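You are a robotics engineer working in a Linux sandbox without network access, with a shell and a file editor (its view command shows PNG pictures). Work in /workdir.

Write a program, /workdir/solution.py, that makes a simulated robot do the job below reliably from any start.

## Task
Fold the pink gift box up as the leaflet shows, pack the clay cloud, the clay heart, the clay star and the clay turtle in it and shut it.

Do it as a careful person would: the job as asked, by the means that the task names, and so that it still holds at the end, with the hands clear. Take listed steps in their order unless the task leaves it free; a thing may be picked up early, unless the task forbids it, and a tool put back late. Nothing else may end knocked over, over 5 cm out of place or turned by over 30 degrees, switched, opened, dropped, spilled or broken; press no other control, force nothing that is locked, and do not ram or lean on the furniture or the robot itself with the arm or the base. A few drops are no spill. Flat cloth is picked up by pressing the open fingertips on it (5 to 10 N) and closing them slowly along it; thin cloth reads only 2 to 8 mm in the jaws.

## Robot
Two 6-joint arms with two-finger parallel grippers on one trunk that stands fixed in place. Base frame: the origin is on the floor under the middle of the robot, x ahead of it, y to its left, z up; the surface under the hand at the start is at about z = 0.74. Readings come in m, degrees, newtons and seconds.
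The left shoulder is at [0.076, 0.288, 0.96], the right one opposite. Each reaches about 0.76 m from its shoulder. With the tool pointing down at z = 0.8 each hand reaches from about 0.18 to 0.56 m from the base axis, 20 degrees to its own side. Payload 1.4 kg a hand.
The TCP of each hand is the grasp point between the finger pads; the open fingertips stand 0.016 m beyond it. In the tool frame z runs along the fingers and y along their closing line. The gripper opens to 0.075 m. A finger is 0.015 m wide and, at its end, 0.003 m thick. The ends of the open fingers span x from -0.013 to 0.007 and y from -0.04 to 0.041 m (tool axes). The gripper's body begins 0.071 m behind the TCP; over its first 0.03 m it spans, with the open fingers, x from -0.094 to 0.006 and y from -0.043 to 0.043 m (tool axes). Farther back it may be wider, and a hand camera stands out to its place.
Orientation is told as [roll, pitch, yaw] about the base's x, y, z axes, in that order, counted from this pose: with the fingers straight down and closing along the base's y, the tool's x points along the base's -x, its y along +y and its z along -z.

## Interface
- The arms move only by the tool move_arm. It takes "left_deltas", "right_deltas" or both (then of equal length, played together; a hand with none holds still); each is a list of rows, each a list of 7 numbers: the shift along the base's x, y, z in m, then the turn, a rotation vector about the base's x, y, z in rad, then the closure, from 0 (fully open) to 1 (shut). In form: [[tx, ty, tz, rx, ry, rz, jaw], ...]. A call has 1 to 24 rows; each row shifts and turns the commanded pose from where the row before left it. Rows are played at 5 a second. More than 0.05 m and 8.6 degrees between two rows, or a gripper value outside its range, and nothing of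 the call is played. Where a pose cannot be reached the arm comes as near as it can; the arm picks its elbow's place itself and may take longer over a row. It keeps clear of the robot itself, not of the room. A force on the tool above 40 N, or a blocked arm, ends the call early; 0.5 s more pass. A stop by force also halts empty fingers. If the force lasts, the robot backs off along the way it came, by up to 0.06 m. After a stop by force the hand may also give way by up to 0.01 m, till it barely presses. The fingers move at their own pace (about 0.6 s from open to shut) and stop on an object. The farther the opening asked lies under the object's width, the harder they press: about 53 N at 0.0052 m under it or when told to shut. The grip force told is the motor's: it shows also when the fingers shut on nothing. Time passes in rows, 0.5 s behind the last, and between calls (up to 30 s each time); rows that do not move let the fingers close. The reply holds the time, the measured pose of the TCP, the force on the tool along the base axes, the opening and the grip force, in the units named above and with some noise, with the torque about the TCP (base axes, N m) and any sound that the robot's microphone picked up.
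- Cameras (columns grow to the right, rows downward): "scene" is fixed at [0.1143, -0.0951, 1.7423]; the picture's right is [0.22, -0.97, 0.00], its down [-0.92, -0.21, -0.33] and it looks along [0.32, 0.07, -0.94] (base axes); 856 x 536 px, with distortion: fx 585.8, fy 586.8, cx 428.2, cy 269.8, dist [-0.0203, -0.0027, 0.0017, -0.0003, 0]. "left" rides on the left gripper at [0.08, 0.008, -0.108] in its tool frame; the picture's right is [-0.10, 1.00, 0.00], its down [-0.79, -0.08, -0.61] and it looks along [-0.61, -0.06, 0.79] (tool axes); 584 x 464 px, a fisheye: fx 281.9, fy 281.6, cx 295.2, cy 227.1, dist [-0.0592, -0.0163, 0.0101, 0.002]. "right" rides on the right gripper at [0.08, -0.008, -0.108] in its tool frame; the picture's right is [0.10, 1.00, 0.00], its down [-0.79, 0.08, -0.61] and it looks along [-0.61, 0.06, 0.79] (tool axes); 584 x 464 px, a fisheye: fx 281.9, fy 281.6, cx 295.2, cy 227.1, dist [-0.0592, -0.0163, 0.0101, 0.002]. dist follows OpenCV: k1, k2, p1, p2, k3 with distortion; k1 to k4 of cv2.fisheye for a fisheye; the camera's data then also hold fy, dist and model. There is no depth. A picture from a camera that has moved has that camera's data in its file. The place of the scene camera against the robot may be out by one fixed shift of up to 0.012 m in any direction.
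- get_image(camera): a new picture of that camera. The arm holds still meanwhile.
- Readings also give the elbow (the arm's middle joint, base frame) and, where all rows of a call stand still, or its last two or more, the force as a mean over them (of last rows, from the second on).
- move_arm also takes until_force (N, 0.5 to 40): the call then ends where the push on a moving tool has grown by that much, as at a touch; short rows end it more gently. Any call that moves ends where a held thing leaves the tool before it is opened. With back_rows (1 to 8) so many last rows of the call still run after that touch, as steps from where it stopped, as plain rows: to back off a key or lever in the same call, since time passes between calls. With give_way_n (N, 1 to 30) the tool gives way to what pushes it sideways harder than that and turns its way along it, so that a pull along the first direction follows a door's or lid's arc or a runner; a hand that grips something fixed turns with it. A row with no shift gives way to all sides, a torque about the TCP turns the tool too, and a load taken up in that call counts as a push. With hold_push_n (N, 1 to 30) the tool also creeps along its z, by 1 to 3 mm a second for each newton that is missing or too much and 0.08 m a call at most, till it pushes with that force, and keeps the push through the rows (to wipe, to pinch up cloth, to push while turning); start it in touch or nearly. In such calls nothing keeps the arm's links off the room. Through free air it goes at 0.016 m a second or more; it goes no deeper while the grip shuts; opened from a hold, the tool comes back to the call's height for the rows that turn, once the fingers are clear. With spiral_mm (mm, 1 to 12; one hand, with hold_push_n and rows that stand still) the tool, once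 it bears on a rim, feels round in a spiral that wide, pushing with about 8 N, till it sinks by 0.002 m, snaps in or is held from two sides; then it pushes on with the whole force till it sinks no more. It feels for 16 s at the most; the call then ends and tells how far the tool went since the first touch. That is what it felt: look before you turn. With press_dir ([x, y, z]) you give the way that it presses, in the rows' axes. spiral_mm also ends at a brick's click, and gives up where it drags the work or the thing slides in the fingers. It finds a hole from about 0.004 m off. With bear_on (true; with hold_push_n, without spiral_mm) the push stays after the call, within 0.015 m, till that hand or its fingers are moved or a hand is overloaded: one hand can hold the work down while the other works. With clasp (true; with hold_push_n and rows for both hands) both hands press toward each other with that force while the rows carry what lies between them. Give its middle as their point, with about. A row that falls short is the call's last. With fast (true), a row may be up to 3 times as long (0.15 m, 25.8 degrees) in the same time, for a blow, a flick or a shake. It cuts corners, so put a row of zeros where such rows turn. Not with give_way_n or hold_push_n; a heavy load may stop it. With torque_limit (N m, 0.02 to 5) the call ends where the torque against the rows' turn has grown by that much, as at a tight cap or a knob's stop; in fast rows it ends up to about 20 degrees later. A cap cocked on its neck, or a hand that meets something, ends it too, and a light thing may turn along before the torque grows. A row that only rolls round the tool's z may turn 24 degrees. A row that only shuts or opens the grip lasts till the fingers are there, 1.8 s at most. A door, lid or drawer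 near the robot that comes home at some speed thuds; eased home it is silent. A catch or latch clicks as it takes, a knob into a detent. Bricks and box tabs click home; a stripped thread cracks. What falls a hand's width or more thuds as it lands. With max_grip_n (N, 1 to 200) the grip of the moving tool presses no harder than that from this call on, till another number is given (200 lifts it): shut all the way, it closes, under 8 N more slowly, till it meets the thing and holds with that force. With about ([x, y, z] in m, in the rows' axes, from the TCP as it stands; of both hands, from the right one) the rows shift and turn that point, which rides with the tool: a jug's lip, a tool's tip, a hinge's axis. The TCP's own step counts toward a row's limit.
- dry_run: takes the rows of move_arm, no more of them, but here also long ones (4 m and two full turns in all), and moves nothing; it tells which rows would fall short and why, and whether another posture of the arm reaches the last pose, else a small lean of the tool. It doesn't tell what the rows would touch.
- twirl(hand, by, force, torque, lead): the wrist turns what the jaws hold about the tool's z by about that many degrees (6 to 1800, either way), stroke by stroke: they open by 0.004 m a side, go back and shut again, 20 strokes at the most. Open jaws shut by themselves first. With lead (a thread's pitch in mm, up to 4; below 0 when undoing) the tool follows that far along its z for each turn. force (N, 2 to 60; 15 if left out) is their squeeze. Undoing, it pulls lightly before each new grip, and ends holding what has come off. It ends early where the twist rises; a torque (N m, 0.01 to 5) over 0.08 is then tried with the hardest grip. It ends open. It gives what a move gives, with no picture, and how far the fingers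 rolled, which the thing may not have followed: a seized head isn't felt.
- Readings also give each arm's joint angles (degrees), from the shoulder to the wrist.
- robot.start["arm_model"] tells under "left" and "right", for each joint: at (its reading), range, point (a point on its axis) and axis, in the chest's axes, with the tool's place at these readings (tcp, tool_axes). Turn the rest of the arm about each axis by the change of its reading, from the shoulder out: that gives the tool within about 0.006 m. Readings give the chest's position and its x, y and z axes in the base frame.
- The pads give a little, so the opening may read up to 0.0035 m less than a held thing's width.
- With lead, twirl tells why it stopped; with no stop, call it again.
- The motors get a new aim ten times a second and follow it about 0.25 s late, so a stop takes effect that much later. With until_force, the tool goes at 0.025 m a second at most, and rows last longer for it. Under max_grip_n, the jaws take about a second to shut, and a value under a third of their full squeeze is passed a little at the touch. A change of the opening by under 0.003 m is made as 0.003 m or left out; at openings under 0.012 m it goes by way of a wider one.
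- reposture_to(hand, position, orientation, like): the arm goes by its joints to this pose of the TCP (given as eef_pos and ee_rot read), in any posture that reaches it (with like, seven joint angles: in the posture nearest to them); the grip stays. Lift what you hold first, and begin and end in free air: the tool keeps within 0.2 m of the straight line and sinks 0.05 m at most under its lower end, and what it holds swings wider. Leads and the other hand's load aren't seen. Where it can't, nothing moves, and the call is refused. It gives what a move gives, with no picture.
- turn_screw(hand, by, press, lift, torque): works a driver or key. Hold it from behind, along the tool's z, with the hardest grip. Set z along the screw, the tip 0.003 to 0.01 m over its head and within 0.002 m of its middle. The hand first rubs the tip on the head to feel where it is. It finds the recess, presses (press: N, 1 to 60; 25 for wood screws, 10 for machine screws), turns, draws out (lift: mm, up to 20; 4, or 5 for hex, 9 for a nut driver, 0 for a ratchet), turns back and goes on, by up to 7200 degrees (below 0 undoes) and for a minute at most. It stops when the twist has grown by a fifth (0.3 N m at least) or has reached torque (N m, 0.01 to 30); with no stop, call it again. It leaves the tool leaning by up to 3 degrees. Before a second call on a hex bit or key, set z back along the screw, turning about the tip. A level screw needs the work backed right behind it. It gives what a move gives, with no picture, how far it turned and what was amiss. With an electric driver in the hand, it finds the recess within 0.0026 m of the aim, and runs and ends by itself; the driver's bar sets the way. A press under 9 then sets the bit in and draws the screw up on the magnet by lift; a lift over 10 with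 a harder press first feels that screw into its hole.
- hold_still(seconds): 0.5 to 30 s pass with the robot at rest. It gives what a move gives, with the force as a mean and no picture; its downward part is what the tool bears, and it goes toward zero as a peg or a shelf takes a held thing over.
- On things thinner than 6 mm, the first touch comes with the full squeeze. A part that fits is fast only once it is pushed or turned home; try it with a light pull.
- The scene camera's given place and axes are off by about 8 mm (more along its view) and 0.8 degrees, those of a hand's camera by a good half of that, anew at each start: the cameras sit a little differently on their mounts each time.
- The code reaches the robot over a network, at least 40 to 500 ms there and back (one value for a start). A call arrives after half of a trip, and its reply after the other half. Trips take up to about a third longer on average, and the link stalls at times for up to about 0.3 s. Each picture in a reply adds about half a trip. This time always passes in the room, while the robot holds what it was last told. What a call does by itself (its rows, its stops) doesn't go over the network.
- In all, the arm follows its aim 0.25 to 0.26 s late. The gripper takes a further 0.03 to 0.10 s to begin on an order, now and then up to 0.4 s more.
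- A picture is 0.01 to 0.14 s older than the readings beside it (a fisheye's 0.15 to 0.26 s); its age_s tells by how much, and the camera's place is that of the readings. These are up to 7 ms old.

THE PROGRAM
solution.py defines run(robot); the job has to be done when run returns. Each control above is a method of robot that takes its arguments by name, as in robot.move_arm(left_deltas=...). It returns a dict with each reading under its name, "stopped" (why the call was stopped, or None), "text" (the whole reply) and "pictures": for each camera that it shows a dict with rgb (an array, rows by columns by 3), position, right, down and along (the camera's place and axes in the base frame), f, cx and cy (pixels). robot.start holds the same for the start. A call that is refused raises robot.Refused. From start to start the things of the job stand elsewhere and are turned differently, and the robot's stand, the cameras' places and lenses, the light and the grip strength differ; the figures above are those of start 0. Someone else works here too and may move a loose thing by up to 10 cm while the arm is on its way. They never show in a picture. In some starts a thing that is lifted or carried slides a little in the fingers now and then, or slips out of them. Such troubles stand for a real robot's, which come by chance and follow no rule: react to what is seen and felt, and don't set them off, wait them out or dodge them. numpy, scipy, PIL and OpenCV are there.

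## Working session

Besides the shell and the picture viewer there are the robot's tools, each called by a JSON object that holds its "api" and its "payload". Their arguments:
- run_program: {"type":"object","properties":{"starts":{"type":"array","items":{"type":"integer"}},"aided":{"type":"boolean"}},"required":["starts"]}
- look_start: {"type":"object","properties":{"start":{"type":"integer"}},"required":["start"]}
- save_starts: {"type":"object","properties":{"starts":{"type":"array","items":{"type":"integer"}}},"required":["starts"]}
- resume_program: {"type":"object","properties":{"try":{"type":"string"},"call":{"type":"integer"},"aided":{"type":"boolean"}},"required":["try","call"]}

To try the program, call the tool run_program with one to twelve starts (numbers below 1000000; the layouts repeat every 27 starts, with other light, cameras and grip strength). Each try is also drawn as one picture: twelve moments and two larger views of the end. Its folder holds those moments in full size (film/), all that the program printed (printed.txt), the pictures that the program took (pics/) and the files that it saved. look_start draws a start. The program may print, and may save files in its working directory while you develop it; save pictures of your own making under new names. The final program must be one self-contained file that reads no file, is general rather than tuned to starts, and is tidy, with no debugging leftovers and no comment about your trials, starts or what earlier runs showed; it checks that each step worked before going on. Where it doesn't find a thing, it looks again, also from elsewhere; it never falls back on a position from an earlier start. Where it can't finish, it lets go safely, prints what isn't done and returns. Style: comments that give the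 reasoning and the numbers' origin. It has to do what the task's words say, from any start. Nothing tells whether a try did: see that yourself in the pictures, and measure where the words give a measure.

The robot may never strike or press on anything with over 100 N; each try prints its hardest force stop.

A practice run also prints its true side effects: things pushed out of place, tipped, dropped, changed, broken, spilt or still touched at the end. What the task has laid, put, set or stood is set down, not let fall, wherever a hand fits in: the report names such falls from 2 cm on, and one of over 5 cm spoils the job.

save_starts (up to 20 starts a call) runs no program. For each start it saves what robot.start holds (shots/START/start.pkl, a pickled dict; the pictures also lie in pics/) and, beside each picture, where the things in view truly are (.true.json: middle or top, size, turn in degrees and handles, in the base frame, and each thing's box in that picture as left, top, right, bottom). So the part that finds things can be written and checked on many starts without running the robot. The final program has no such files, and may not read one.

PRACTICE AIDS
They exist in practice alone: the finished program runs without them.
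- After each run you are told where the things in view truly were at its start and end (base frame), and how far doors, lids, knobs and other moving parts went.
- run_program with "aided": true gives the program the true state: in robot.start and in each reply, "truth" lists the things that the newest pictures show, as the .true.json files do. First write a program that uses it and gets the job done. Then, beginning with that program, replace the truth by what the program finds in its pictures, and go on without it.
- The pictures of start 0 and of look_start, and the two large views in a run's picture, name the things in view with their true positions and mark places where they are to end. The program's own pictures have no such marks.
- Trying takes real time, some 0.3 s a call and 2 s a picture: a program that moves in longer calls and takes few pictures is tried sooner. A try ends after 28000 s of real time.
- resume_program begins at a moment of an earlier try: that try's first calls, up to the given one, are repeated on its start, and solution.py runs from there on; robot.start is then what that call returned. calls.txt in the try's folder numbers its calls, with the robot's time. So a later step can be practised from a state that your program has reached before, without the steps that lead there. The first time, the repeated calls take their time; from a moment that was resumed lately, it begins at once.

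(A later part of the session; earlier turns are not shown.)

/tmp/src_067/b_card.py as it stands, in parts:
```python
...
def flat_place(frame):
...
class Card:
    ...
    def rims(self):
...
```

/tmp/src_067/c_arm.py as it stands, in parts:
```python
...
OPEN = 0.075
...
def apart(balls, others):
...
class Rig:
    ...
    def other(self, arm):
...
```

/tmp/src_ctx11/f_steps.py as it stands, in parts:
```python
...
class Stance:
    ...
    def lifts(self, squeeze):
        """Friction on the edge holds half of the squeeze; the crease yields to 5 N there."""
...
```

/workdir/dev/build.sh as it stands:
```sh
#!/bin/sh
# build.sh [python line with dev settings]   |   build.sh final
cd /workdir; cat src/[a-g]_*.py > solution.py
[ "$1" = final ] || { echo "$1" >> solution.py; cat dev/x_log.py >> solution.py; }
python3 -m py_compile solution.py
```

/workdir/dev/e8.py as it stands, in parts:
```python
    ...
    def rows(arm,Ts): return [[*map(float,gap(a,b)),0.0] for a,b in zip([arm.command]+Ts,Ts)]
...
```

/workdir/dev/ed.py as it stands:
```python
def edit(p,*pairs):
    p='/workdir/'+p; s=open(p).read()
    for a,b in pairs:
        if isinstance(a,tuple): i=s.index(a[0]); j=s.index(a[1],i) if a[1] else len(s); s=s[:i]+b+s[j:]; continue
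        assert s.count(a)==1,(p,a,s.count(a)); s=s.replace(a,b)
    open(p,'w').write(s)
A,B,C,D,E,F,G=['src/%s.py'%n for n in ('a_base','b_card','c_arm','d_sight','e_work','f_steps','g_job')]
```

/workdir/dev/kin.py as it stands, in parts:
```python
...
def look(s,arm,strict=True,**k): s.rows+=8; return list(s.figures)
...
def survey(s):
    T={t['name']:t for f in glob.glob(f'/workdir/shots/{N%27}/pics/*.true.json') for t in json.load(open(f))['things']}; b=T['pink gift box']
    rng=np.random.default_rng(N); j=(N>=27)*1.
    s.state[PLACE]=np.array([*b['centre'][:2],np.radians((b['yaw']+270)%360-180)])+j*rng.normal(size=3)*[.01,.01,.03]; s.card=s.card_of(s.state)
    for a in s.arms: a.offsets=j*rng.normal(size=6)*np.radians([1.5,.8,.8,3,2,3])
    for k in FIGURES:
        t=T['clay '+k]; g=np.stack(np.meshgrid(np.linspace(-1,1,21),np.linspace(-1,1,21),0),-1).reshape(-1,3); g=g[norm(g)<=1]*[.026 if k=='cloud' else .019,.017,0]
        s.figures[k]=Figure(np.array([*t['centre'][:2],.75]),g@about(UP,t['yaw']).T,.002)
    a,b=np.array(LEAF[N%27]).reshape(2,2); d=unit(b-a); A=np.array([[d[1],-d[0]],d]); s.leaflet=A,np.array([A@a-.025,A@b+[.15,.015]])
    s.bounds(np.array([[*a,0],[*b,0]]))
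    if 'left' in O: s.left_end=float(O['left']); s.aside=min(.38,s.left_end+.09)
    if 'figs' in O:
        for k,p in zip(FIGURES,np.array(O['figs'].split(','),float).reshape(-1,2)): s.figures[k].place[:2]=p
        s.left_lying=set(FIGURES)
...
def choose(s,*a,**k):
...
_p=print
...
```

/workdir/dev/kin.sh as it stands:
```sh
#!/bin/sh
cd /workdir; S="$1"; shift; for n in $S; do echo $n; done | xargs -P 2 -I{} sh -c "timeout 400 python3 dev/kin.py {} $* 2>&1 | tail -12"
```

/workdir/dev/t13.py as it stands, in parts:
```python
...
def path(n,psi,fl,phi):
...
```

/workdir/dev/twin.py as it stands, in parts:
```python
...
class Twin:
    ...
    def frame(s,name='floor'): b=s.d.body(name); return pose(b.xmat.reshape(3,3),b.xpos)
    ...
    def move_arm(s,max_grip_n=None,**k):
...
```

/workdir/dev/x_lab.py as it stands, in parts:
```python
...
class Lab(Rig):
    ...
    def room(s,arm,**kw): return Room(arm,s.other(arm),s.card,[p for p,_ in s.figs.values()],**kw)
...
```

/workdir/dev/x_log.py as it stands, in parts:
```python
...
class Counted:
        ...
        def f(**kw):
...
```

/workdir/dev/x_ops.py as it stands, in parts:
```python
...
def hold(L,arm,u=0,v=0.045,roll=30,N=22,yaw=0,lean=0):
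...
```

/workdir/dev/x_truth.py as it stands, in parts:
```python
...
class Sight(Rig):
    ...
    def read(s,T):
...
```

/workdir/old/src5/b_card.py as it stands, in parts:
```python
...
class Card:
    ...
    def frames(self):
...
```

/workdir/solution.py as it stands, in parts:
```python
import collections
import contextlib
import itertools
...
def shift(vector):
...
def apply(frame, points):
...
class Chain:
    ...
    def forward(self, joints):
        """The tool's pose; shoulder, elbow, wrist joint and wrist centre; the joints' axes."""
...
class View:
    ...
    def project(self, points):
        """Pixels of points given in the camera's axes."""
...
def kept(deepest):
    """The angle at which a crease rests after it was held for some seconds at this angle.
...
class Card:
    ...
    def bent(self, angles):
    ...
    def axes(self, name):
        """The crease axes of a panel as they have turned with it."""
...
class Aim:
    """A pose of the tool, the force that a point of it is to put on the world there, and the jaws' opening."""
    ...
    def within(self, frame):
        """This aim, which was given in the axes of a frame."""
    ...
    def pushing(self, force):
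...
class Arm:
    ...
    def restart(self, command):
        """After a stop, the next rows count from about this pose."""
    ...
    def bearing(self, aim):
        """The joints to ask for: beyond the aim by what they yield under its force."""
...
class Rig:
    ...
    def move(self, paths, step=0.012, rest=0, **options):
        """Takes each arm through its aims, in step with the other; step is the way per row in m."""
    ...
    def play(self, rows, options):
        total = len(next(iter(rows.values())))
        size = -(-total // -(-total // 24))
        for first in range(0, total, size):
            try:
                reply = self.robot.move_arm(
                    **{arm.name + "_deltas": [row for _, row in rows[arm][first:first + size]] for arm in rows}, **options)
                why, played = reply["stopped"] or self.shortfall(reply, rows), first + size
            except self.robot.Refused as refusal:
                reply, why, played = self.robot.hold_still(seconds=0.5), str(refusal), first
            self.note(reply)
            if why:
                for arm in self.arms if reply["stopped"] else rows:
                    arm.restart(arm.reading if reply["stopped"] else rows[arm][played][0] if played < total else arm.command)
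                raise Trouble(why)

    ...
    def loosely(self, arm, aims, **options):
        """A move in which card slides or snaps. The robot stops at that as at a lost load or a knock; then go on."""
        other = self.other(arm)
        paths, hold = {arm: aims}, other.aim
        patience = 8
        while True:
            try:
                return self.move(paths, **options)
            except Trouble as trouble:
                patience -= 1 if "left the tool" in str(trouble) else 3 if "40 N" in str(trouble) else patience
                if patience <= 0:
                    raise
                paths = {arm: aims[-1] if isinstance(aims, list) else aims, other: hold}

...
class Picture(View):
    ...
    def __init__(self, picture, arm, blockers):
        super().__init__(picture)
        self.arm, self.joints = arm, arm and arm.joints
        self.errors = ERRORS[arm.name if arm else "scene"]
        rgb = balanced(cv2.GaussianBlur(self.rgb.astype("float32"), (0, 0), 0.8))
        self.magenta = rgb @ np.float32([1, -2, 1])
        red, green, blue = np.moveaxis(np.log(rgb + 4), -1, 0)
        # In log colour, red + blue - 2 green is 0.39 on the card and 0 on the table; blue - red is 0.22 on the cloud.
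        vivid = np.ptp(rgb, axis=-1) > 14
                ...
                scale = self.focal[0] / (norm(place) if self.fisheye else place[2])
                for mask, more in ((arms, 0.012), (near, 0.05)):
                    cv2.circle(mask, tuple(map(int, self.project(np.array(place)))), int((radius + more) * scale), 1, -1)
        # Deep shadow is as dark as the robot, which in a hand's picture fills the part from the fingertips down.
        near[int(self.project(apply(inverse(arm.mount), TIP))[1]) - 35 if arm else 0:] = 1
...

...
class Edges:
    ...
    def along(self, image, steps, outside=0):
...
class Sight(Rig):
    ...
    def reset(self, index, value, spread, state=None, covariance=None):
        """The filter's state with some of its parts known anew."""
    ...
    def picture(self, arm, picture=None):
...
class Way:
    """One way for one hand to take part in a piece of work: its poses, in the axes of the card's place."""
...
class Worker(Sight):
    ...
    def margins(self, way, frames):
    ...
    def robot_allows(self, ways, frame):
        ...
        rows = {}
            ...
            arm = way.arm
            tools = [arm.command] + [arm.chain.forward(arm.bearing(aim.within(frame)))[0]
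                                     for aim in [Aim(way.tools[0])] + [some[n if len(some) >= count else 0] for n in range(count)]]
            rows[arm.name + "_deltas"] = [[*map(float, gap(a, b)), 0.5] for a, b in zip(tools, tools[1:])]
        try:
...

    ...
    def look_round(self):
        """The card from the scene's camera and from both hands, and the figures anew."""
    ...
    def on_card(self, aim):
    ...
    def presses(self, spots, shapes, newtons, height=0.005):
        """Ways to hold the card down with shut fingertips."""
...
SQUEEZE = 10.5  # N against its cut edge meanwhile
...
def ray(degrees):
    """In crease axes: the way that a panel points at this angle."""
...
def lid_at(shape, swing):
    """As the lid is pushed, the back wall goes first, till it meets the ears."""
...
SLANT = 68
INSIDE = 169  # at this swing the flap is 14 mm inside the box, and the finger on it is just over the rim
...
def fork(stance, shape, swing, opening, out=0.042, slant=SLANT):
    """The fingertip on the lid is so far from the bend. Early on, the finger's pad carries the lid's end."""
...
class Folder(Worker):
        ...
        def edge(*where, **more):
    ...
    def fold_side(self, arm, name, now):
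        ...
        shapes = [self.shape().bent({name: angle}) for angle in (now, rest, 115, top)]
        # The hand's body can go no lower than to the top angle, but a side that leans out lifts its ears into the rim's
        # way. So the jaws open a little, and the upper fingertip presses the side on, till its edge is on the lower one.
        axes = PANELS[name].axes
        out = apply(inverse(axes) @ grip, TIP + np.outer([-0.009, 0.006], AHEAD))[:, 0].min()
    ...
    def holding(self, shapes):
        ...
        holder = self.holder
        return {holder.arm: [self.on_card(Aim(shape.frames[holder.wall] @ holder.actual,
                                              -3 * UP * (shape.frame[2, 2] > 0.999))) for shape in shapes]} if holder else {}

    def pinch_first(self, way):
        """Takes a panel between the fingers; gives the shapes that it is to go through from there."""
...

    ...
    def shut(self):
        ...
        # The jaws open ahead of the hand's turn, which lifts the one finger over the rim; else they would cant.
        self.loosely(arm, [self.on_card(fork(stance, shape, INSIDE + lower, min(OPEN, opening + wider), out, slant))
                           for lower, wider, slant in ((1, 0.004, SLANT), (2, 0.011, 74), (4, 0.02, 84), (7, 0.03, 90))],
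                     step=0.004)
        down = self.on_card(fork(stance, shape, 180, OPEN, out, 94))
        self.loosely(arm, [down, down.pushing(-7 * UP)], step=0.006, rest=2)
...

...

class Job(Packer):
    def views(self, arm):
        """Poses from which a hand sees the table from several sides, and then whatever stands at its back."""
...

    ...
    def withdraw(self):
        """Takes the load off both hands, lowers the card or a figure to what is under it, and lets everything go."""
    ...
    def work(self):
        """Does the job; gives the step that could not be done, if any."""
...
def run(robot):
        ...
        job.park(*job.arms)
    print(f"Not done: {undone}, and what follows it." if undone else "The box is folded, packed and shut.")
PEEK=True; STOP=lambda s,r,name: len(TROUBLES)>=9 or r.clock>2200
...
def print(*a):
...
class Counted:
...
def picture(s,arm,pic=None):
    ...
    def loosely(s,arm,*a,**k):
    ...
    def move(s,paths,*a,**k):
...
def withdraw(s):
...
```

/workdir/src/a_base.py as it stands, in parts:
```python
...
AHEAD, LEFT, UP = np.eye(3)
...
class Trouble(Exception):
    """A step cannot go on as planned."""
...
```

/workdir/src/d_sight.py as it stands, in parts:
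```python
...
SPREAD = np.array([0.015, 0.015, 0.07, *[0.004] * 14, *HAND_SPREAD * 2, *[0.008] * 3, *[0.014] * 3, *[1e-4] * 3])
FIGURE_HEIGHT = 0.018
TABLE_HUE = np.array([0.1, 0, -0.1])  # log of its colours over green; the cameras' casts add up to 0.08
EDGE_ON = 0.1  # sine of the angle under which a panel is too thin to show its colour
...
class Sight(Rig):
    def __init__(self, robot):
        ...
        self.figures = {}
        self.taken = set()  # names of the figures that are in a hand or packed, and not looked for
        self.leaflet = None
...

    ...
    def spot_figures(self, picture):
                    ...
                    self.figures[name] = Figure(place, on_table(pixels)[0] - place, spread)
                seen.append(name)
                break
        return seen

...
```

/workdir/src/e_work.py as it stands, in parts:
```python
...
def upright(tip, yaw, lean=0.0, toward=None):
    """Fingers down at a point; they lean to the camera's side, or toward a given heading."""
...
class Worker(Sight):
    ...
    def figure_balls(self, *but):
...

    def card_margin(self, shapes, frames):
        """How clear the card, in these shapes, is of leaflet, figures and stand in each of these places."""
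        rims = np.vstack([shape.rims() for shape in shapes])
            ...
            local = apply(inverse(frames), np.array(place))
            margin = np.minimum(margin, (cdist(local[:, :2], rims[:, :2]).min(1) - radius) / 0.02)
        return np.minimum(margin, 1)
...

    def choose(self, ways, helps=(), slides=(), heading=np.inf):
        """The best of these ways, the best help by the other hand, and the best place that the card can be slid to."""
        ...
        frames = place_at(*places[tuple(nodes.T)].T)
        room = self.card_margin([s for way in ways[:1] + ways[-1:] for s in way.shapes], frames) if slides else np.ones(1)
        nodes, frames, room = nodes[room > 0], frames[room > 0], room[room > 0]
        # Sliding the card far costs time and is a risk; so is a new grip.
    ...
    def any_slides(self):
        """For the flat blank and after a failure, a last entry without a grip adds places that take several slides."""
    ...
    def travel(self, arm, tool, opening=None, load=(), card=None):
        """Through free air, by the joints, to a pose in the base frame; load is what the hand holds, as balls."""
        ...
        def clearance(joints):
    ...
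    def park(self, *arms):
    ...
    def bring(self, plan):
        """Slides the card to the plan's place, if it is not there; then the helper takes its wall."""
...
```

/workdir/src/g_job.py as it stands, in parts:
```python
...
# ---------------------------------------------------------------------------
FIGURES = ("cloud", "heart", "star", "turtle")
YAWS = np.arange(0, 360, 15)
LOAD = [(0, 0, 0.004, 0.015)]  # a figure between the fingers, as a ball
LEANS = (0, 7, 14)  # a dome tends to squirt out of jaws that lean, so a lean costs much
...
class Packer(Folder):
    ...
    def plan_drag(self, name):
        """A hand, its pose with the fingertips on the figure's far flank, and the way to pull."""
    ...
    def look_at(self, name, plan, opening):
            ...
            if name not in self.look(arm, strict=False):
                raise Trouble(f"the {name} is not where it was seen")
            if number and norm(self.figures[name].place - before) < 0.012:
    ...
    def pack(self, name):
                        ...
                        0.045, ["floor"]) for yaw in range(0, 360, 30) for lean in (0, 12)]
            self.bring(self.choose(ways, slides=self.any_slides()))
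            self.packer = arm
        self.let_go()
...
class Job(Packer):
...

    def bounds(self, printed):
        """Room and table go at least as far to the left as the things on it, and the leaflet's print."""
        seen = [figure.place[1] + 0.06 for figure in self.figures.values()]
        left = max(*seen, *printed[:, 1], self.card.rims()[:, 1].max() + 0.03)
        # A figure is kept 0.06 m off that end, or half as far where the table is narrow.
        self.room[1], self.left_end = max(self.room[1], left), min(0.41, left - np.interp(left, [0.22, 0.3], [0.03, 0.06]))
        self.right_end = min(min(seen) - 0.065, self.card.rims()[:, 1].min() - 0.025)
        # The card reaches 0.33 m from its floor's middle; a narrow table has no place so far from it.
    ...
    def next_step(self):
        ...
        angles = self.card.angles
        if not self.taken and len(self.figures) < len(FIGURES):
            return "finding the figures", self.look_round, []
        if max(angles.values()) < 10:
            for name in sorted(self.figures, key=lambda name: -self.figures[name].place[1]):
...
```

```bash
cd /workdir; cat > /tmp/e1.py <<'E'
exec(open('/workdir/dev/ed.py').read())
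edit(E,
('''    def card_margin(self, shapes, frames):
        """How clear the card, in these shapes, is of leaflet, figures and stand in each of these places."""''',
'''    def card_margin(self, shapes, frames, berth=0.02):
        """How clear the card, in these shapes, is of leaflet, stand and figures; berth is what is ample toward these."""'''),
('.min(1) - radius) / 0.02)','.min(1) - radius) / berth)'),
('slides=(), heading=np.inf):','slides=(), heading=np.inf, berth=0.02):'),
('''        room = self.card_margin([s for way in ways[:1] + ways[-1:] for s in way.shapes], frames) if slides else np.ones(1)
''','''        room = self.card_margin(ways[0].shapes + ways[-1].shapes, frames, berth) if slides else np.ones(1)
'''))
edit(G,
('''            self.bring(self.choose(ways, slides=self.any_slides()))
''','''            # The lid leans back far, and a hand has to get at the figures beside it.
            self.bring(self.choose(ways, slides=self.any_slides(), berth=0.08))
'''),
('''                crowded = max(0, -self.card.clearance(path)) + max(0, -apart(path, others)) \\
                    + 0.2 * max(0, 0.02 - apart(path[-1:], others))
''','''                hand = np.array([[*end + 0.08 * UP, 0.06]])
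                crowded = (max(0, -self.card.clearance(path)) + max(0, -apart(path, others))
                           + 0.2 * max(0, 0.02 - apart(path[-1:], others), -self.card.clearance(hand)))
'''),
# missing figures
('''                raise Trouble(f"the {name} is not where it was seen")''','''                self.missing.add(name)
                raise Trouble(f"the {name} is not where it was seen")'''),
('''        if not self.taken and len(self.figures) < len(FIGURES):
            return "finding the figures", self.look_round, []
''','''        if self.missing:
            return "finding the " + " and the ".join(sorted(self.missing)), self.search, []
'''),
('''    def bounds(self, printed):''','''    def search(self):
        """Looks for missing figures from other places each time, since card, leaflet or arm may have hidden them."""
        for arm in self.arms:
            self.park(self.other(arm))
            for x, y in itertools.product((0.31, 0.44), (0.04, 0.24)):
                tip = np.array([x, arm.side * y, 0.95]) + self.chance.uniform(-0.04, 0.04, 3)
                with contextlib.suppress(Trouble):
                    if self.missing:
                        self.travel(arm, upright(tip, self.chance.uniform(-60, 60), self.chance.uniform(0, 25)), OPEN)
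                        self.look(arm, strict=False)

    def bounds(self, printed):'''),
('''        seen = [figure.place[1] + 0.06 for figure in self.figures.values()]
        left = max(*seen, *printed[:, 1], self.card.rims()[:, 1].max() + 0.03)
''','''        figures, rims = self.figure_balls()[:, 1], self.card.rims()[:, 1]
        left = max(*figures + 0.06, *printed[:, 1], *rims + 0.03)
'''),
('min(min(seen) - 0.065, self.card.rims()[:, 1].min() - 0.025)','min(*figures - 0.005, *rims - 0.025)'),
('FIGURES = ("cloud", "heart", "star", "turtle")\n',''),
)
edit(D,
('FIGURE_HEIGHT = 0.018\n','FIGURES = ("cloud", "heart", "star", "turtle")\nFIGURE_HEIGHT = 0.018\n'),
('''        self.taken = set()  #''','''        self.missing = set(FIGURES)  # not yet seen, or gone from where they were
        self.taken = set()  #'''),
('''                seen.append(name)
''','''                seen.append(name)
                self.missing.discard(name)
'''))
E
python3 /tmp/e1.py; sed -i 's/^    s.bounds(np.array/    s.missing=set(); s.bounds(np.array/' dev/kin.py; cat /tmp/kinB.txt | tail -n +7 | cut -c1-420; cat dev/x_log.py
```

```text
53 ok 84s robot 1060s puheas puclas pustas pustas rafisi:0.93 ralesi:-0.17 fo4ea:0.67 fo3ea:0.52 [no way to reach it] fo2ea fo2ea:-0.60 fo2ea:-0.37 fo1ea:0.02 rafr:0.65 rofrov:0.78 raba:0.63 belewi:0.60 beriwi:0.38 befl:0.79 <t r0.65 l48 ro-0 b22> patu:0.97 pahe:0.91 pacl past shli:-0.45


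# ---- development logging ----
import pickle, builtins, os, traceback, time
np.set_printoptions(suppress=True,linewidth=200,precision=3)
GUARD=globals().get('GUARD',True); LOG=globals().get('LOG','log.txt'); STOP=globals().get('STOP',None); RESUME=globals().get('RESUME',None); SAVE=globals().get('SAVE','')
def log(*a): builtins.print(*a,file=open(LOG,'a'))
def print(*a):
    log(*a)
    if LOG=='log.txt': builtins.print(' '.join(map(str,a))[:130])
TRUE_={'front wall':'front','wall top':'rim','inner wall':'inner','back wall':'back','lid flap':'flap','left lid wing':'left wing','right lid wing':'right wing'}
def short(k): return ''.join(w[0] for w in k.split()) if ' ' in k else k
def parse(T):
    out={'angles':{},'figs':{}}
    for t in T or ():
        n=t['name']
        if n=='pink gift box': out['place']=np.array([*t['centre'][:2],(t['yaw']+270)%360-180]); out['tilt']=t['tilt']
        elif n.startswith('clay'): out['figs'][n[5:]]=np.array(t['centre']); out.setdefault('yaws',{})[n[5:]]=(t['yaw'],t.get('tilt'))
        elif 'now' in t: out['angles'][TRUE_.get(n[14:],n[14:])]=t['now']
    return out
class Counted:
    def __init__(s,robot,n=0): s.r=robot; s.n=n; s.start=robot.start; s.Refused=robot.Refused; s.clock=0; s.truth=None; s.moves=[]; s.job=None
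    def __getattr__(s,k):
        def f(**kw):
            s.n+=1; r=getattr(s.r,k)(**kw); s.clock=r.get('clock',s.clock)
            if k=='get_image': s.truth=r.get('truth'); s.pic={a:b for a,b in r['pictures'][kw['camera']].items() if a!='rgb' or SAVE}
            elif k!='dry_run':
                ex={a:b for a,b in r.items() if not a.startswith(('left_','right_','chest','left joints','right joints')) and a not in('text','clock','truth','pictures','stops so far') and not a.startswith(('stopped in','head pan','hardest press')) and b}
                if ex: log('   !!',s.n,str(ex)[:300])
                fr=[f.name for f in traceback.extract_stack()[:-1] if f.name not in('play','move','work','run','<lambda>','f','<module>')][-3:]
                s.moves.append(dict(n=s.n,clock=s.clock,by=fr,r={a:b for a,b in r.items() if a.startswith(('left_','right_'))},card=s.job.card and (s.job.card.frame,s.job.card.angles),aim={a.name:(a.aim.tool,a.force,a.point,a.wanted_opening,a.offsets) for a in s.job.arms}))
            return r
        return f
LOOKS=[]
_picture=Sight.picture
def picture(s,arm,pic=None):
    p=_picture(s,arm,pic); r=s.robot; p.truth=parse(r.truth)
    p.entry=dict(n=r.n,cam=arm.name if arm else 'scene',pic=r.pic,truth=p.truth,arms={a.name:(a.joints,a.goal,a.offsets,a.mount,a.opening,a.wanted_opening) for a in s.arms}); LOOKS.append(p.entry); return p
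Sight.picture=picture
def errors(s,T):
    d=flat_place(s.card.frame)-T.get('place',flat_place(s.card.frame)); d[2]=(d[2]+180)%360-180
    return d,{k:s.card.angles[k]-v for k,v in T['angles'].items()}
_fit=Sight.fit_all; FITS=[]
def fit(s,*a): FITS.append(_fit(s,*a)); return FITS[-1]
Sight.fit_all=fit
_study=Sight.study
def study(s,ps,*a):
    p=ps[0]; p.entry['prior']=(s.state.copy(),s.covariance.copy()); p.entry['held']=bool(s.holder); p.entry['with']=[q.entry['n'] for q in ps]; FITS.clear(); ok=_study(s,ps,*a); T=dict(angles={})
    for q in ps[::-1]: T['angles'].update(q.truth['angles']); T.update({k:v for k,v in q.truth.items() if k!='angles'})
    d,da=errors(s,T); p.entry['post']=s.state.copy(); f=max(FITS,key=lambda f:f.score)
    log('   look',s.robot.n,''.join(q.entry['cam'][0] for q in ps),'BAD' if not ok else 'ok' if f.good else 'fair','%d/%d'%(f.right,f.wrong),*(['x%d'%len(FITS)] if len(FITS)>1 else []),(d*[1e3,1e3,1]).round().astype(int),*(['tilt',T['tilt']] if T.get('tilt',0)>1 else []),' '.join('%s=%.0f%+.0f'%(short(k),T['angles'][k],v) for k,v in da.items() if abs(v)>4.5))
    return ok
Sight.study=study
_choose=Worker.choose
def choose(s,*a,**k):
    t=time.time(); p=_choose(s,*a,**k); w,h=p.way,p.helper
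    log('   plan',getattr(w,'name',''),w.arm.name,flat_place(p.frame).round(2),'score %.2f'%p.score,h and (h.wall,round(h.cost,2)),'%.1fs'%(time.time()-t)); return p
Worker.choose=choose
_allows=Worker.robot_allows
def allows(s,*a):
    ok=_allows(s,*a)
    if not ok: log('   refused by dry run')
    return ok
Worker.robot_allows=allows
def peek(s,arm,tag):
    s.robot.get_image(camera=arm.name if arm else 'scene'); T=parse(s.robot.truth); LOOKS.append(dict(n=s.robot.n,cam=arm.name if arm else 'scene',pic=s.robot.pic,truth=T,arms={a.name:(a.joints,a.goal,a.offsets,a.mount,a.opening,a.wanted_opening) for a in s.arms}))
    d,da=errors(s,T); log('   peek',s.robot.n,tag,(d*[1e3,1e3,1]).round().astype(int),'tilt',T.get('tilt'),' '.join('%s=%.0f'%(short(k),v) for k,v in sorted(T['angles'].items()) if abs(v)>3))
if globals().get('PEEK'):
    def wrap(cls,name,when):
        f=getattr(cls,name)
        def g(s,*a,**k):
            if name=='wait':
                f(s,*a,**k)
                if a[0]>=DWELL: peek(s,s.holder and s.other(s.holder.arm) if 'crease' in [x.name for x in traceback.extract_stack()] else s.holder and s.holder.arm,'dwell')
                return
            peek(s,a[0],name); return f(s,*a,**k)
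        setattr(cls,name,g)
    wrap(Worker,'clamp',0); wrap(Rig,'wait',1)
if globals().get('STEERPEEK'):
    _steer=Rig.steer
    def steer(s,arm,*a,**k):
        f=_steer(s,arm,*a,**k); peek(s,arm,'steer'); return f
    Rig.steer=steer
    _loosely=Rig.loosely
    def loosely(s,arm,*a,**k):
        _loosely(s,arm,*a,**k)
        if traceback.extract_stack()[-2].name=='lock': peek(s,arm,'squeeze op %.1f g %.1f'%(arm.opening*1e3,arm.grip))
    Rig.loosely=loosely
    _off=Worker.lift_off
    def off(s,arm):
        if traceback.extract_stack()[-2].name in('lock','shut'): peek(s,arm,'off')
        _off(s,arm)
    Worker.lift_off=off
    _leave=Worker.open_and_leave
    def leave(s,arm):
        if 'front' in [x.name for x in traceback.extract_stack()]: peek(s,arm,'leave')
        _leave(s,arm)
    Worker.open_and_leave=leave
if globals().get('MOVEPEEK'):
    _move=Rig.move
    def move(s,paths,*a,**k):
        _move(s,paths,*a,**k); st=[x.name for x in traceback.extract_stack()[-3:-1]]
        if st[1] in MOVEPEEK or st[1]=='loosely' and st[0] in MOVEPEEK: peek(s,None,'move')
    Rig.move=move
_check=Packer.check_figure
def check(s,arm,name):
    T=parse(s.robot.truth); line=traceback.extract_stack()[-2].lineno; first=getattr(s,'lastcheck',1e9)>=line; s.lastcheck=line
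    if first and name in T['figs']:
        y=np.degrees(np.arctan2(*arm.tool[1::-1,1])); s.graspline='   grasp %d %s %s rel %.0f lean %.0f tilt %s at %s tipz %.1f op'%(s.robot.n,name,arm.name,(y-T['yaws'][name][0])%180,np.degrees(np.arccos(-arm.tool[2,2])),T['yaws'][name][1],(apply(inverse(arm.tool),T['figs'][name])*1e3).round(1),(apply(arm.tool,TIP)[2]-TABLE)*1e3)
    elif first: s.graspline='   grasp ?'
    log(s.graspline if first else '      then','%.1f g %.0f'%(arm.opening*1e3,arm.grip)); _check(arm,name)
Packer.check_figure=check
_rebase=Arm.rebase
def rebase(s):
    miss=gap(s.chain.forward(s.goal)[0],s.reading)
    if norm(miss*[1,1,1,.2,.2,.2])>.008: log('   rebase',JOB.robot.n,s.name,(miss[:3]*1e3).round(),np.degrees(miss[3:]).round(1))
    _rebase(s)
Arm.rebase=rebase
_withdraw=Job.withdraw; TROUBLES=[]
def withdraw(s):
    e=sys.exc_info()
    if e[2]: TROUBLES.append(1); log('   at',s.robot.n,[(f.name,f.lineno) for f in traceback.extract_tb(e[2])[1:]])
    _withdraw(s)
Job.withdraw=withdraw
import sys
_next=Job.next_step
def dump(s): pickle.dump(dict(looks=LOOKS,moves=s.robot.moves),open(SAVE+'log.pkl','wb'))
def next_step(s):
    step=_next(s); r=s.robot; T=parse(r.truth)
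    if s.card:
        log('  state',flat_place(s.card.frame).round(3),' '.join('%s=%.0f'%(short(k),a) for k,a in s.card.angles.items() if abs(a)>3))
        if step and ('aside' in step[0] or 'pack' in step[0] or 'first' in step[0]):
            for e in LOOKS: T['figs'].update(e['truth']['figs'])
            log('  figs',' '.join('%s %s%s'%(k,(f.place[:2]*1e3).round().astype(int),((f.place-T['figs'].get(k,f.place))[:2]*1e3).round().astype(int)) for k,f in s.figures.items()))
        if len(LOOKS)==13 and not RESUME: log('  survey',(errors(s,LOOKS[0]['truth'])[0]*[1e3,1e3,1]).round(),'leaflet',s.leaflet and (np.array([s.leaflet[1][0],[s.leaflet[1][0,0],s.leaflet[1][1,1]]])@s.leaflet[0]).ravel().round(2),'left_end %.2f'%s.left_end,[np.degrees(a.offsets).round(1).tolist() for a in s.arms])
    log('STEP',r.n,'t=%.0f'%r.clock,step and step[0]); dump(s)
    s.robot=None; pickle.dump(s,open(SAVE+'job%d.pkl'%r.n,'wb')) if not SAVE else None; s.robot=r
    if STOP and step and STOP(s,r,step[0]): print('DEV STOP before',step[0]); raise SystemExit_
    return step
Job.next_step=next_step
class Loader(pickle.Unpickler):
    def find_class(s,m,n): return globals()[n] if n in('Job','Arm','Chain','Card','Figure','Way','Stance') else super().find_class(m,n)
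def _reduce(s):
    return dict.fromkeys,([],),None
class Saver(pickle.Pickler):
    def persistent_id(s,o): return o.__name__ if isinstance(o,type) and o.__name__ in('Job','Arm','Chain','Card','Figure','Way','Stance') else None
Loader.persistent_load=lambda s,n: globals()[n]
_dump=pickle.dump
class pickle_:
    load=staticmethod(lambda f: Loader(f).load()); dump=staticmethod(lambda o,f: Saver(f).dump(o))
pickle=pickle_
_init=Job.__init__
def init(s,robot):
    global RESUME
    if isinstance(RESUME,list):
        def dist(c):
            L=[m for m in pickle.load(open('/workdir/runs/%s/log.pkl'%c[0],'rb'))['moves'] if m['n']<=c[1]][-1]
            return abs(L['clock']-robot.start['clock'])/100+sum(norm(np.subtract(L['r'][k],robot.start[k])) for k in('left_eef_pos','right_eef_pos'))*10
        RESUME=min(RESUME,key=dist); log('resumed',RESUME)
    if RESUME:
        s.__dict__.update(pickle.load(open('/workdir/runs/%s/job%d.pkl'%RESUME,'rb')).__dict__); s.robot=Counted(robot,RESUME[1])
        s.fickle=0
        for a in s.arms if not getattr(s,'mid',None) else (): a.doubts=[1,1/2,1/3]
    else: _init(s,Counted(robot))
    s.robot.job=s; globals()['JOB']=s
Job.__init__=init
_lock=Folder.lock
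def lock(s,arm,stance):
    r=s.robot; s.mid=(arm,stance); log('MID',r.n); s.robot=None
    if not SAVE: pickle.dump(s,open('job%d.pkl'%r.n,'wb'))
    s.robot=r; s.mid=None; _lock(s,arm,stance)
Folder.lock=lock
_next2=Job.next_step
def next2(s):
    if getattr(s,'mid',None): m=s.mid; return 'rolling the front over',lambda: s.lock(*m),['front','rim','inner']
    return _next2(s)
Job.next_step=next2
_run=run
class SystemExit_(Exception): pass
def run(robot):
    try: _run(robot)
    except SystemExit_: pass
    except Exception: print(traceback.format_exc()[-1200:])
    dump(JOB)
if globals().get('NOPACK'):
    _next3=Job.next_step
    def next3(s):
        if s.card and s.locked and s.card.angles['flap']>60: s.taken=set(FIGURES)
        return _next3(s)
    Job.next_step=next3
```

```bash
cd /workdir; awk 'length>120{print FILENAME":"FNR": "$0}' src/*.py
```

```text
src/c_arm.py:251:                     **{arm.name + "_deltas": [row for _, row in rows[arm][first:first + size]] for arm in rows}, **options)
src/c_arm.py:258:                     arm.restart(arm.reading if reply["stopped"] else rows[arm][played][0] if played < total else arm.command)
src/d_sight.py:76:                     cv2.circle(mask, tuple(map(int, self.project(np.array(place)))), int((radius + more) * scale), 1, -1)
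src/d_sight.py:146:                 & (self.along(picture.pink | picture.unknown, beyond, 1) < 0.4) & (self.along(picture.unknown, beyond - 9) < 0.4))
src/d_sight.py:346:         """After a deed: the card should now be like this, give or take this far, and some degrees in changed creases."""
src/d_sight.py:351:                 self.state, self.covariance = self.reset([index], np.pi / 2, np.radians(2 if name in ("rim", "inner") else 0.5))
src/d_sight.py:427:                 hidden = picture.dark[ring].mean() > 0.08 or area < 4.5e-4 or blob[[0, -1]].any() or blob[:, [0, -1]].any()
src/e_work.py:103:         """How clear the card, in these shapes, is of leaflet, stand and figures; berth is what is ample toward these."""
src/e_work.py:186:                                      for aim in [Aim(way.tools[0])] + [some[n if len(some) >= count else 0] for n in range(count)]]
src/f_steps.py:117:         for arm, facing, lean, slant, twist in itertools.product(self.arms, (1, -1), (0, 15), (14, 26, 38), (0, 12, 24)):
src/f_steps.py:168:         self.move({arm: edge(0, (-SQUEEZE, 0, -6)), helper: hold.pushing(hold.force - 0.3 * lifts[0].force * [1, 1, 0])},
src/f_steps.py:189:         # way. So the jaws open a little, and the upper fingertip presses the side on, till its edge is on the lower one.
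src/f_steps.py:195:         pressing = Aim(shift(axes[:3, :3] @ lower) @ tools[-1], axes[:3, :3] @ (24 * ray(deepest + 104)), opening=opening)
src/f_steps.py:243:                                               -3 * UP * (shape.frame[2, 2] > 0.999))) for shape in shapes]} if holder else {}
src/f_steps.py:322:             paths = [[shape.bent({name: angle}) for angle in (now, now + twist, 90, top, kept(top))] for twist in twists]
src/f_steps.py:355:         plan = self.choose(ways, self.presses(list(itertools.product((0.02, 0.04), (-0.025, 0.025))), [shape], 20), self.any_slides())
src/f_steps.py:483:             aim, onward = self.on_card(fork(stance, shape, swing, opening, out)), lid_at(self.card, swing).axes("lid")[:3, 2]
src/f_steps.py:494:         self.move({arm: [self.on_card(fork(stance, shape, swing, OPEN)) for swing in np.linspace(first - 8, closing, 12)]},
src/f_steps.py:516:                            for lower, wider, slant in ((1, 0.004, SLANT), (2, 0.011, 74), (4, 0.02, 84), (7, 0.03, 90))],
src/g_job.py:55:             margin = min(margins[index], apart(balls, figures) / 0.008 + 0.5 + 4 * self.fickle, apart(balls, parked) / 0.04 - 1.5,
src/g_job.py:227:             ways = [Way(arm, upright(np.array([[0, -0.03, 0.01], [0, 0.03, 0.01], [0, 0, 0.09]]), yaw, lean), [shape] * 3,
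src/g_job.py:235:             spots = np.array([corner + [x, y, 0] for corner in corners for x in (-0.007, 0, 0.007) for y in (-0.007, 0, 0.007)])
src/g_job.py:285:         self.room[1], self.left_end = max(self.room[1], left), min(0.41, left - np.interp(left, [0.22, 0.3], [0.03, 0.06]))
```

```bash
cd /workdir; cp -r src /tmp/src_pre_tidy; cat > /tmp/e1.py <<'E'
exec(open('/workdir/dev/ed.py').read())
edit(A,
('import collections\n','''"""Folds the gift box as its leaflet shows, packs the four clay figures into it and shuts it.

The card is modelled as stiff panels on springy creases. Its place and crease angles are fitted to the pictures before
and after each step, and the next step follows from what is seen; so a step that did not take is simply done again.
For each step a planner picks the hands, their grips, and the place on the table that the card is slid to first.
The joints are soft, so a force is made by asking for a pose beyond the one that is meant.
"""
import collections
'''))
edit(C,
('''            try:
                reply = self.robot.move_arm(
                    **{arm.name + "_deltas": [row for _, row in rows[arm][first:first + size]] for arm in rows}, **options)
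''','''            deltas = {arm.name + "_deltas": [row for _, row in rows[arm][first:first + size]] for arm in rows}
            try:
                reply = self.robot.move_arm(**deltas, **options)
'''),
('''                for arm in self.arms if reply["stopped"] else rows:
                    arm.restart(arm.reading if reply["stopped"] else rows[arm][played][0] if played < total else arm.command)
''','''                for arm in self.arms:
                    if reply["stopped"]:
                        arm.restart(arm.reading)
                    elif arm in rows:
                        arm.restart(rows[arm][played][0] if played < total else arm.command)
'''))
edit(D,
('''                for mask, more in ((arms, 0.012), (near, 0.05)):
                    cv2.circle(mask, tuple(map(int, self.project(np.array(place)))), int((radius + more) * scale), 1, -1)
''','''                centre = tuple(map(int, self.project(np.array(place))))
                for mask, more in ((arms, 0.012), (near, 0.05)):
                    cv2.circle(mask, centre, int((radius + more) * scale), 1, -1)
'''),
(''' < 0.4) & (self.along(picture.unknown, beyond - 9) < 0.4))''',''' < 0.4)
                & (self.along(picture.unknown, beyond - 9) < 0.4))'''),
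('''"""After a deed: the card should now be like this, give or take this far, and some degrees in changed creases."""''',
'''"""After a deed the card should be like this, give or take this far, and some degrees in changed creases."""'''),
('''                self.state, self.covariance = self.reset([index], np.pi / 2, np.radians(2 if name in ("rim", "inner") else 0.5))
''','''                play = 2 if name in ("rim", "inner") else 0.5
                self.state, self.covariance = self.reset([index], np.pi / 2, np.radians(play))
'''),
('''                hidden = picture.dark[ring].mean() > 0.08 or area < 4.5e-4 or blob[[0, -1]].any() or blob[:, [0, -1]].any()
''','''                at_border = blob[[0, -1]].any() or blob[:, [0, -1]].any()
                hidden = picture.dark[ring].mean() > 0.08 or area < 4.5e-4 or at_border
'''))
edit(E,
('''"""How clear the card, in these shapes, is of leaflet, stand and figures; berth is what is ample toward these."""''',
'''"""How clear the card is, in these shapes and places, of leaflet, stand and figures (berth is ample there)."""'''),
('''            tools = [arm.command] + [arm.chain.forward(arm.bearing(aim.within(frame)))[0]
                                     for aim in [Aim(way.tools[0])] + [some[n if len(some) >= count else 0] for n in range(count)]]
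''','''            path = [Aim(way.tools[0])] + (some[:count] if len(some) >= count else some[:1] * count)
            tools = [arm.command] + [arm.chain.forward(arm.bearing(aim.within(frame)))[0] for aim in path]
'''))
edit(F,
('''        for arm, facing, lean, slant, twist in itertools.product(self.arms, (1, -1), (0, 15), (14, 26, 38), (0, 12, 24)):
''','''        for arm, facing, lean, slant, twist in itertools.product(
                self.arms, (1, -1), (0, 15), (14, 26, 38), (0, 12, 24)):
'''),
('''        self.move({arm: edge(0, (-SQUEEZE, 0, -6)), helper: hold.pushing(hold.force - 0.3 * lifts[0].force * [1, 1, 0])},
                  step=0.004, rest=1)
''','''        bracing = hold.pushing(hold.force - 0.3 * lifts[0].force * [1, 1, 0])
        self.move({arm: edge(0, (-SQUEEZE, 0, -6)), helper: bracing}, step=0.004, rest=1)
'''),
('''        # The hand's body can go no lower than to the top angle, but a side that leans out lifts its ears into the rim's
        # way. So the jaws open a little, and the upper fingertip presses the side on, till its edge is on the lower one.
''','''        # The hand's body can go no lower than to the top angle, but a side that leans out lifts its ears into the
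        # rim's way. So the jaws open a little, and the upper fingertip presses on till the edge is on the lower one.
'''),
('''        pressing = Aim(shift(axes[:3, :3] @ lower) @ tools[-1], axes[:3, :3] @ (24 * ray(deepest + 104)), opening=opening)
''','''        push = axes[:3, :3] @ (24 * ray(deepest + 104))
        pressing = Aim(shift(axes[:3, :3] @ lower) @ tools[-1], push, opening=opening)
'''),
(('''        return {holder.arm: [self.on_card(Aim(shape.frames[holder.wall]''','''    def pinch_first'''),
'''        if not holder:
            return {}
        aims = [Aim(shape.frames[holder.wall] @ holder.actual, -3 * UP * (shape.frame[2, 2] > 0.999)) for shape in shapes]
        return {holder.arm: [self.on_card(aim) for aim in aims]}

'''.replace('''        aims = [Aim(shape.frames[holder.wall] @ holder.actual, -3 * UP * (shape.frame[2, 2] > 0.999)) for shape in shapes]
''','''        aims = [Aim(shape.frames[holder.wall] @ holder.actual, -3 * UP * (shape.frame[2, 2] > 0.999))
                for shape in shapes]
''')),
('''            paths = [[shape.bent({name: angle}) for angle in (now, now + twist, 90, top, kept(top))] for twist in twists]
''','''            paths = [[shape.bent({name: angle}) for angle in (now, now + twist, 90, top, kept(top))]
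                     for twist in twists]
'''),
('''        plan = self.choose(ways, self.presses(list(itertools.product((0.02, 0.04), (-0.025, 0.025))), [shape], 20), self.any_slides())
''','''        spots = list(itertools.product((0.02, 0.04), (-0.025, 0.025)))
        plan = self.choose(ways, self.presses(spots, [shape], 20), self.any_slides())
'''),
('''            aim, onward = self.on_card(fork(stance, shape, swing, opening, out)), lid_at(self.card, swing).axes("lid")[:3, 2]
''','''            aim = self.on_card(fork(stance, shape, swing, opening, out))
            onward = lid_at(self.card, swing).axes("lid")[:3, 2]
'''),
('''        self.move({arm: [self.on_card(fork(stance, shape, swing, OPEN)) for swing in np.linspace(first - 8, closing, 12)]},
                  max_grip_n=12)
''','''        raising = [self.on_card(fork(stance, shape, swing, OPEN)) for swing in np.linspace(first - 8, closing, 12)]
        self.move({arm: raising}, max_grip_n=12)
'''),
('''        self.loosely(arm, [self.on_card(fork(stance, shape, INSIDE + lower, min(OPEN, opening + wider), out, slant))
                           for lower, wider, slant in ((1, 0.004, SLANT), (2, 0.011, 74), (4, 0.02, 84), (7, 0.03, 90))],
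                     step=0.004)
''','''        leaving = [self.on_card(fork(stance, shape, INSIDE + lower, min(OPEN, opening + wider), out, slant))
                   for lower, wider, slant in ((1, 0.004, SLANT), (2, 0.011, 74), (4, 0.02, 84), (7, 0.03, 90))]
        self.loosely(arm, leaving, step=0.004)
'''))
edit(G,
('''            margin = min(margins[index], apart(balls, figures) / 0.008 + 0.5 + 4 * self.fickle, apart(balls, parked) / 0.04 - 1.5,
                         (self''','''            margin = min(margins[index], apart(balls, figures) / 0.008 + 0.5 + 4 * self.fickle,
                         apart(balls, parked) / 0.04 - 1.5,
                         (self'''),
('''            ways = [Way(arm, upright(np.array([[0, -0.03, 0.01], [0, 0.03, 0.01], [0, 0, 0.09]]), yaw, lean), [shape] * 3,
                        0.045, ["floor"]) for yaw in range(0, 360, 30) for lean in (0, 12)]
''','''            tips = np.array([[0, -0.03, 0.01], [0, 0.03, 0.01], [0, 0, 0.09]])
            ways = [Way(arm, upright(tips, yaw, lean), [shape] * 3, 0.045, ["floor"])
                    for yaw in range(0, 360, 30) for lean in (0, 12)]
'''),
('''            spots = np.array([corner + [x, y, 0] for corner in corners for x in (-0.007, 0, 0.007) for y in (-0.007, 0, 0.007)])
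            spots = apply(self.card.frame, spots)
''','''            around = np.array(list(itertools.product((-0.007, 0, 0.007), (-0.007, 0, 0.007), [0])))
            spots = apply(self.card.frame, np.vstack(corners[:, None] + around))
'''),
('''        self.room[1], self.left_end = max(self.room[1], left), min(0.41, left - np.interp(left, [0.22, 0.3], [0.03, 0.06]))
''','''        self.left_end = min(0.41, left - np.interp(left, [0.22, 0.3], [0.03, 0.06]))
        self.room[1] = max(self.room[1], left)
'''),
('''            except Trouble as trouble:
                failures[name] += 1''','''            except SETBACKS as trouble:
                failures[name] += 1'''),
('''                    with contextlib.suppress(Trouble):
                        self.look_round()
        return None
''','''                    with contextlib.suppress(*SETBACKS):
                        self.look_round()
        return None
'''),
('''class Job(Packer):
''','''SETBACKS = Trouble, ValueError, LookupError  # a fit or a plan that has nothing to go on raises one of the latter two


class Job(Packer):
'''),
(('''def run(robot):''','''    print(f"Not done'''),'''def run(robot):
    job = Job(robot)
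    try:
        undone = job.work()
    finally:
        job.withdraw()
        with contextlib.suppress(Trouble):
            job.park(*job.arms)
'''))
E
python3 /tmp/e1.py; awk 'length>120{print FILENAME":"FNR": "$0}' src/*.py; dev/build.sh final; python3 -m pyflakes solution.py 2>&1 | head; cat /tmp/kinB.txt | tail -n +8 | cut -c1-420; (dev/kin.sh "3 30 84 57 19 21" > /tmp/kinC.txt 2>&1 &)
```

```text
python3.13: No module named pyflakes
14 ok 95s robot 1188s puheas puclas <t r0.72 l64 ro-44 b22> <t r0.63 l52 ro-0 b22> <t r0.64 l48 ro-0 b22> <t r0.62 l40 ro-0 b22> putuas putuas <s r0.57 l32 ro-0 b22> pustas pustas rafisi:1.00 rarisi:0.86 fo4ea:0.57 fo3ea:0.39 fo2ea:0.52 fo1ea:0.34 rafr:0.41 rofrov:0.80 raba:0.78 belewi:0.62 beriwi:0.37 befl:0.77 pacl:0.89 pahe past patu shli:-0.33
```

```bash
sleep 400; cat /tmp/kinC.txt; cat /tmp/kinB.txt | tail -n +8 | cut -c1-420
```

```text
3 ok 217s robot 1245s <t r0.29 l40 ro29 b22> putuas pustas <h r0.53 l52 ro-0 b8> puheas puheas rafisi:0.70 rafisi:0.93 ralesi:0.84 fo4ea:0.61 fo3ea:0.46 fo2ea:0.38 fo1ea:0.49 rafr:0.47 rofrov:0.78 raba:0.63 belewi:0.28 beriwi:0.33 befl:0.77 past:0.87 <c r0.60 l36 ro-0 b22> pacl:0.77 pahe patu shli:-0.27
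30 ok 221s robot 1235s <t r0.29 l44 ro17 b22> putuas pustas <h r0.53 l52 ro-0 b8> puheas puheas rafisi:0.70 rafisi:0.92 ralesi:0.58 fo4ea:0.56 fo3ea:0.50 fo2ea:0.36 fo1ea:0.47 rafr:0.45 rofrov:0.76 raba:0.63 belewi:0.26 beriwi:0.34 befl:0.81 past:0.85 <c r0.60 l36 ro-0 b22> pacl:0.77 pahe patu shli:-0.46
14 ok 95s robot 1188s puheas puclas <t r0.72 l64 ro-44 b22> <t r0.63 l52 ro-0 b22> <t r0.64 l48 ro-0 b22> <t r0.62 l40 ro-0 b22> putuas putuas <s r0.57 l32 ro-0 b22> pustas pustas rafisi:1.00 rarisi:0.86 fo4ea:0.57 fo3ea:0.39 fo2ea:0.52 fo1ea:0.34 rafr:0.41 rofrov:0.80 raba:0.78 belewi:0.62 beriwi:0.37 befl:0.77 pacl:0.89 pahe past patu shli:-0.33
41 ok 177s robot 1542s puheas puclas <t r0.72 l64 ro-44 b22> <t r0.62 l44 ro-17 b22> <t r0.63 l48 ro-0 b22> <t r0.62 l48 ro-0 b22> <t r0.63 l48 ro-0 b22> <t r0.62 l44 ro-0 b22> [no way to carry the turtle] putuas <t r0.60 l28 ro-21 b22> <t r0.62 l44 ro-0 b22> <t r0.60 l28 ro-21 b22> <t r0.63 l44 ro-0 b22> <t r0.62 l44 ro-0 b22> <t r0.62 l48 ro-0 b22> [no way to carry the turtle] putuas <t r0.63 l48 ro-0 b22> <t r0.62
4 ok 224s robot 1080s putuas pustas pustas rafisi:0.75 rarisi:0.89 fo4ea:0.57 fo3ea:0.38 fo2ea:0.49 fo1ea:0.44 rafr:0.35 rofrov:0.27 raba:0.77 belewi:0.60 beriwi:0.40 befl:0.69 pacl:0.88 past patu pahe shli:-0.43
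22 ok 207s robot 1098s puclas <s r0.59 l36 ro-0 b22> pustas pustas putuas putuas rafisi:0.86 ralesi:0.85 fo4ea:0.67 fo3ea:0.65 fo2ea:0.06 fo1ea:0.37 rafr:0.44 rofrov:0.37 raba:0.72 belewi:0.38 beriwi:0.47 befl:0.82 past:0.87 pahe pacl patu shli:-0.43
```

```bash
cd /workdir; grep -h "^41" /tmp/kinB.txt | sed 's/<[^>]*>/D/g' | cut -c1-700; cat > /tmp/why3.py <<'E'
s=FR['work']['self']
_p(flat_place(s.card.frame),{k:f.place.round(3) for k,f in s.figures.items()},s.leaflet)
for i in range(4):
    a,t,p=s.plan_drag('turtle'); _p(a.name,s.figures['turtle'].place.round(3),p.round(3)); s.figures['turtle'].place[:2]+=p[:2]
E
timeout 500 python3 dev/kin.py 41 why=/tmp/why3.py
```

```text
41 ok 177s robot 1542s puheas puclas D D D D D D [no way to carry the turtle] putuas D D D D D D [no way to carry the turtle] putuas D D D D D D [no way to carry the turtle] putuas D D D D D putuas putuas D pustas pustas rafisi:0.94 rarisi:0.87 fo4ea:0.58 fo3ea:0.38 fo2ea:0.52 fo1ea:0.27 rafr:0.42 rofrov:0.55 raba:0.70 belewi:0.36 beriwi:0.45 befl:0.81 pacl:0.86 pahe past patu shli:-0.46
no way to carry the turtle [('<lambda>', 324), ('put_aside', 221), ('carry', 160), ('look_at', 96), ('<lambda>', 155), ('plan_carry', 144)]
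[  0.38  -0.04 -31.01] {'cloud': array([0.27, 0.3 , 0.75]), 'heart': array([0.34, 0.35, 0.75]), 'star': array([ 0.63, -0.31,  0.75]), 'turtle': array([ 0.66, -0.27,  0.75])} (array([[ 0.99, -0.12],
       [ 0.12,  0.99]]), array([[0.58, 0.09],
       [0.75, 0.53]]))
right [ 0.66 -0.27  0.75] [0.02 0.03 0.  ]
right [ 0.68 -0.24  0.75] [-0.02 -0.03  0.  ]
right [ 0.66 -0.27  0.75] [0.02 0.04 0.  ]
right [ 0.68 -0.24  0.75] [ 0.01 -0.04  0.  ]
```

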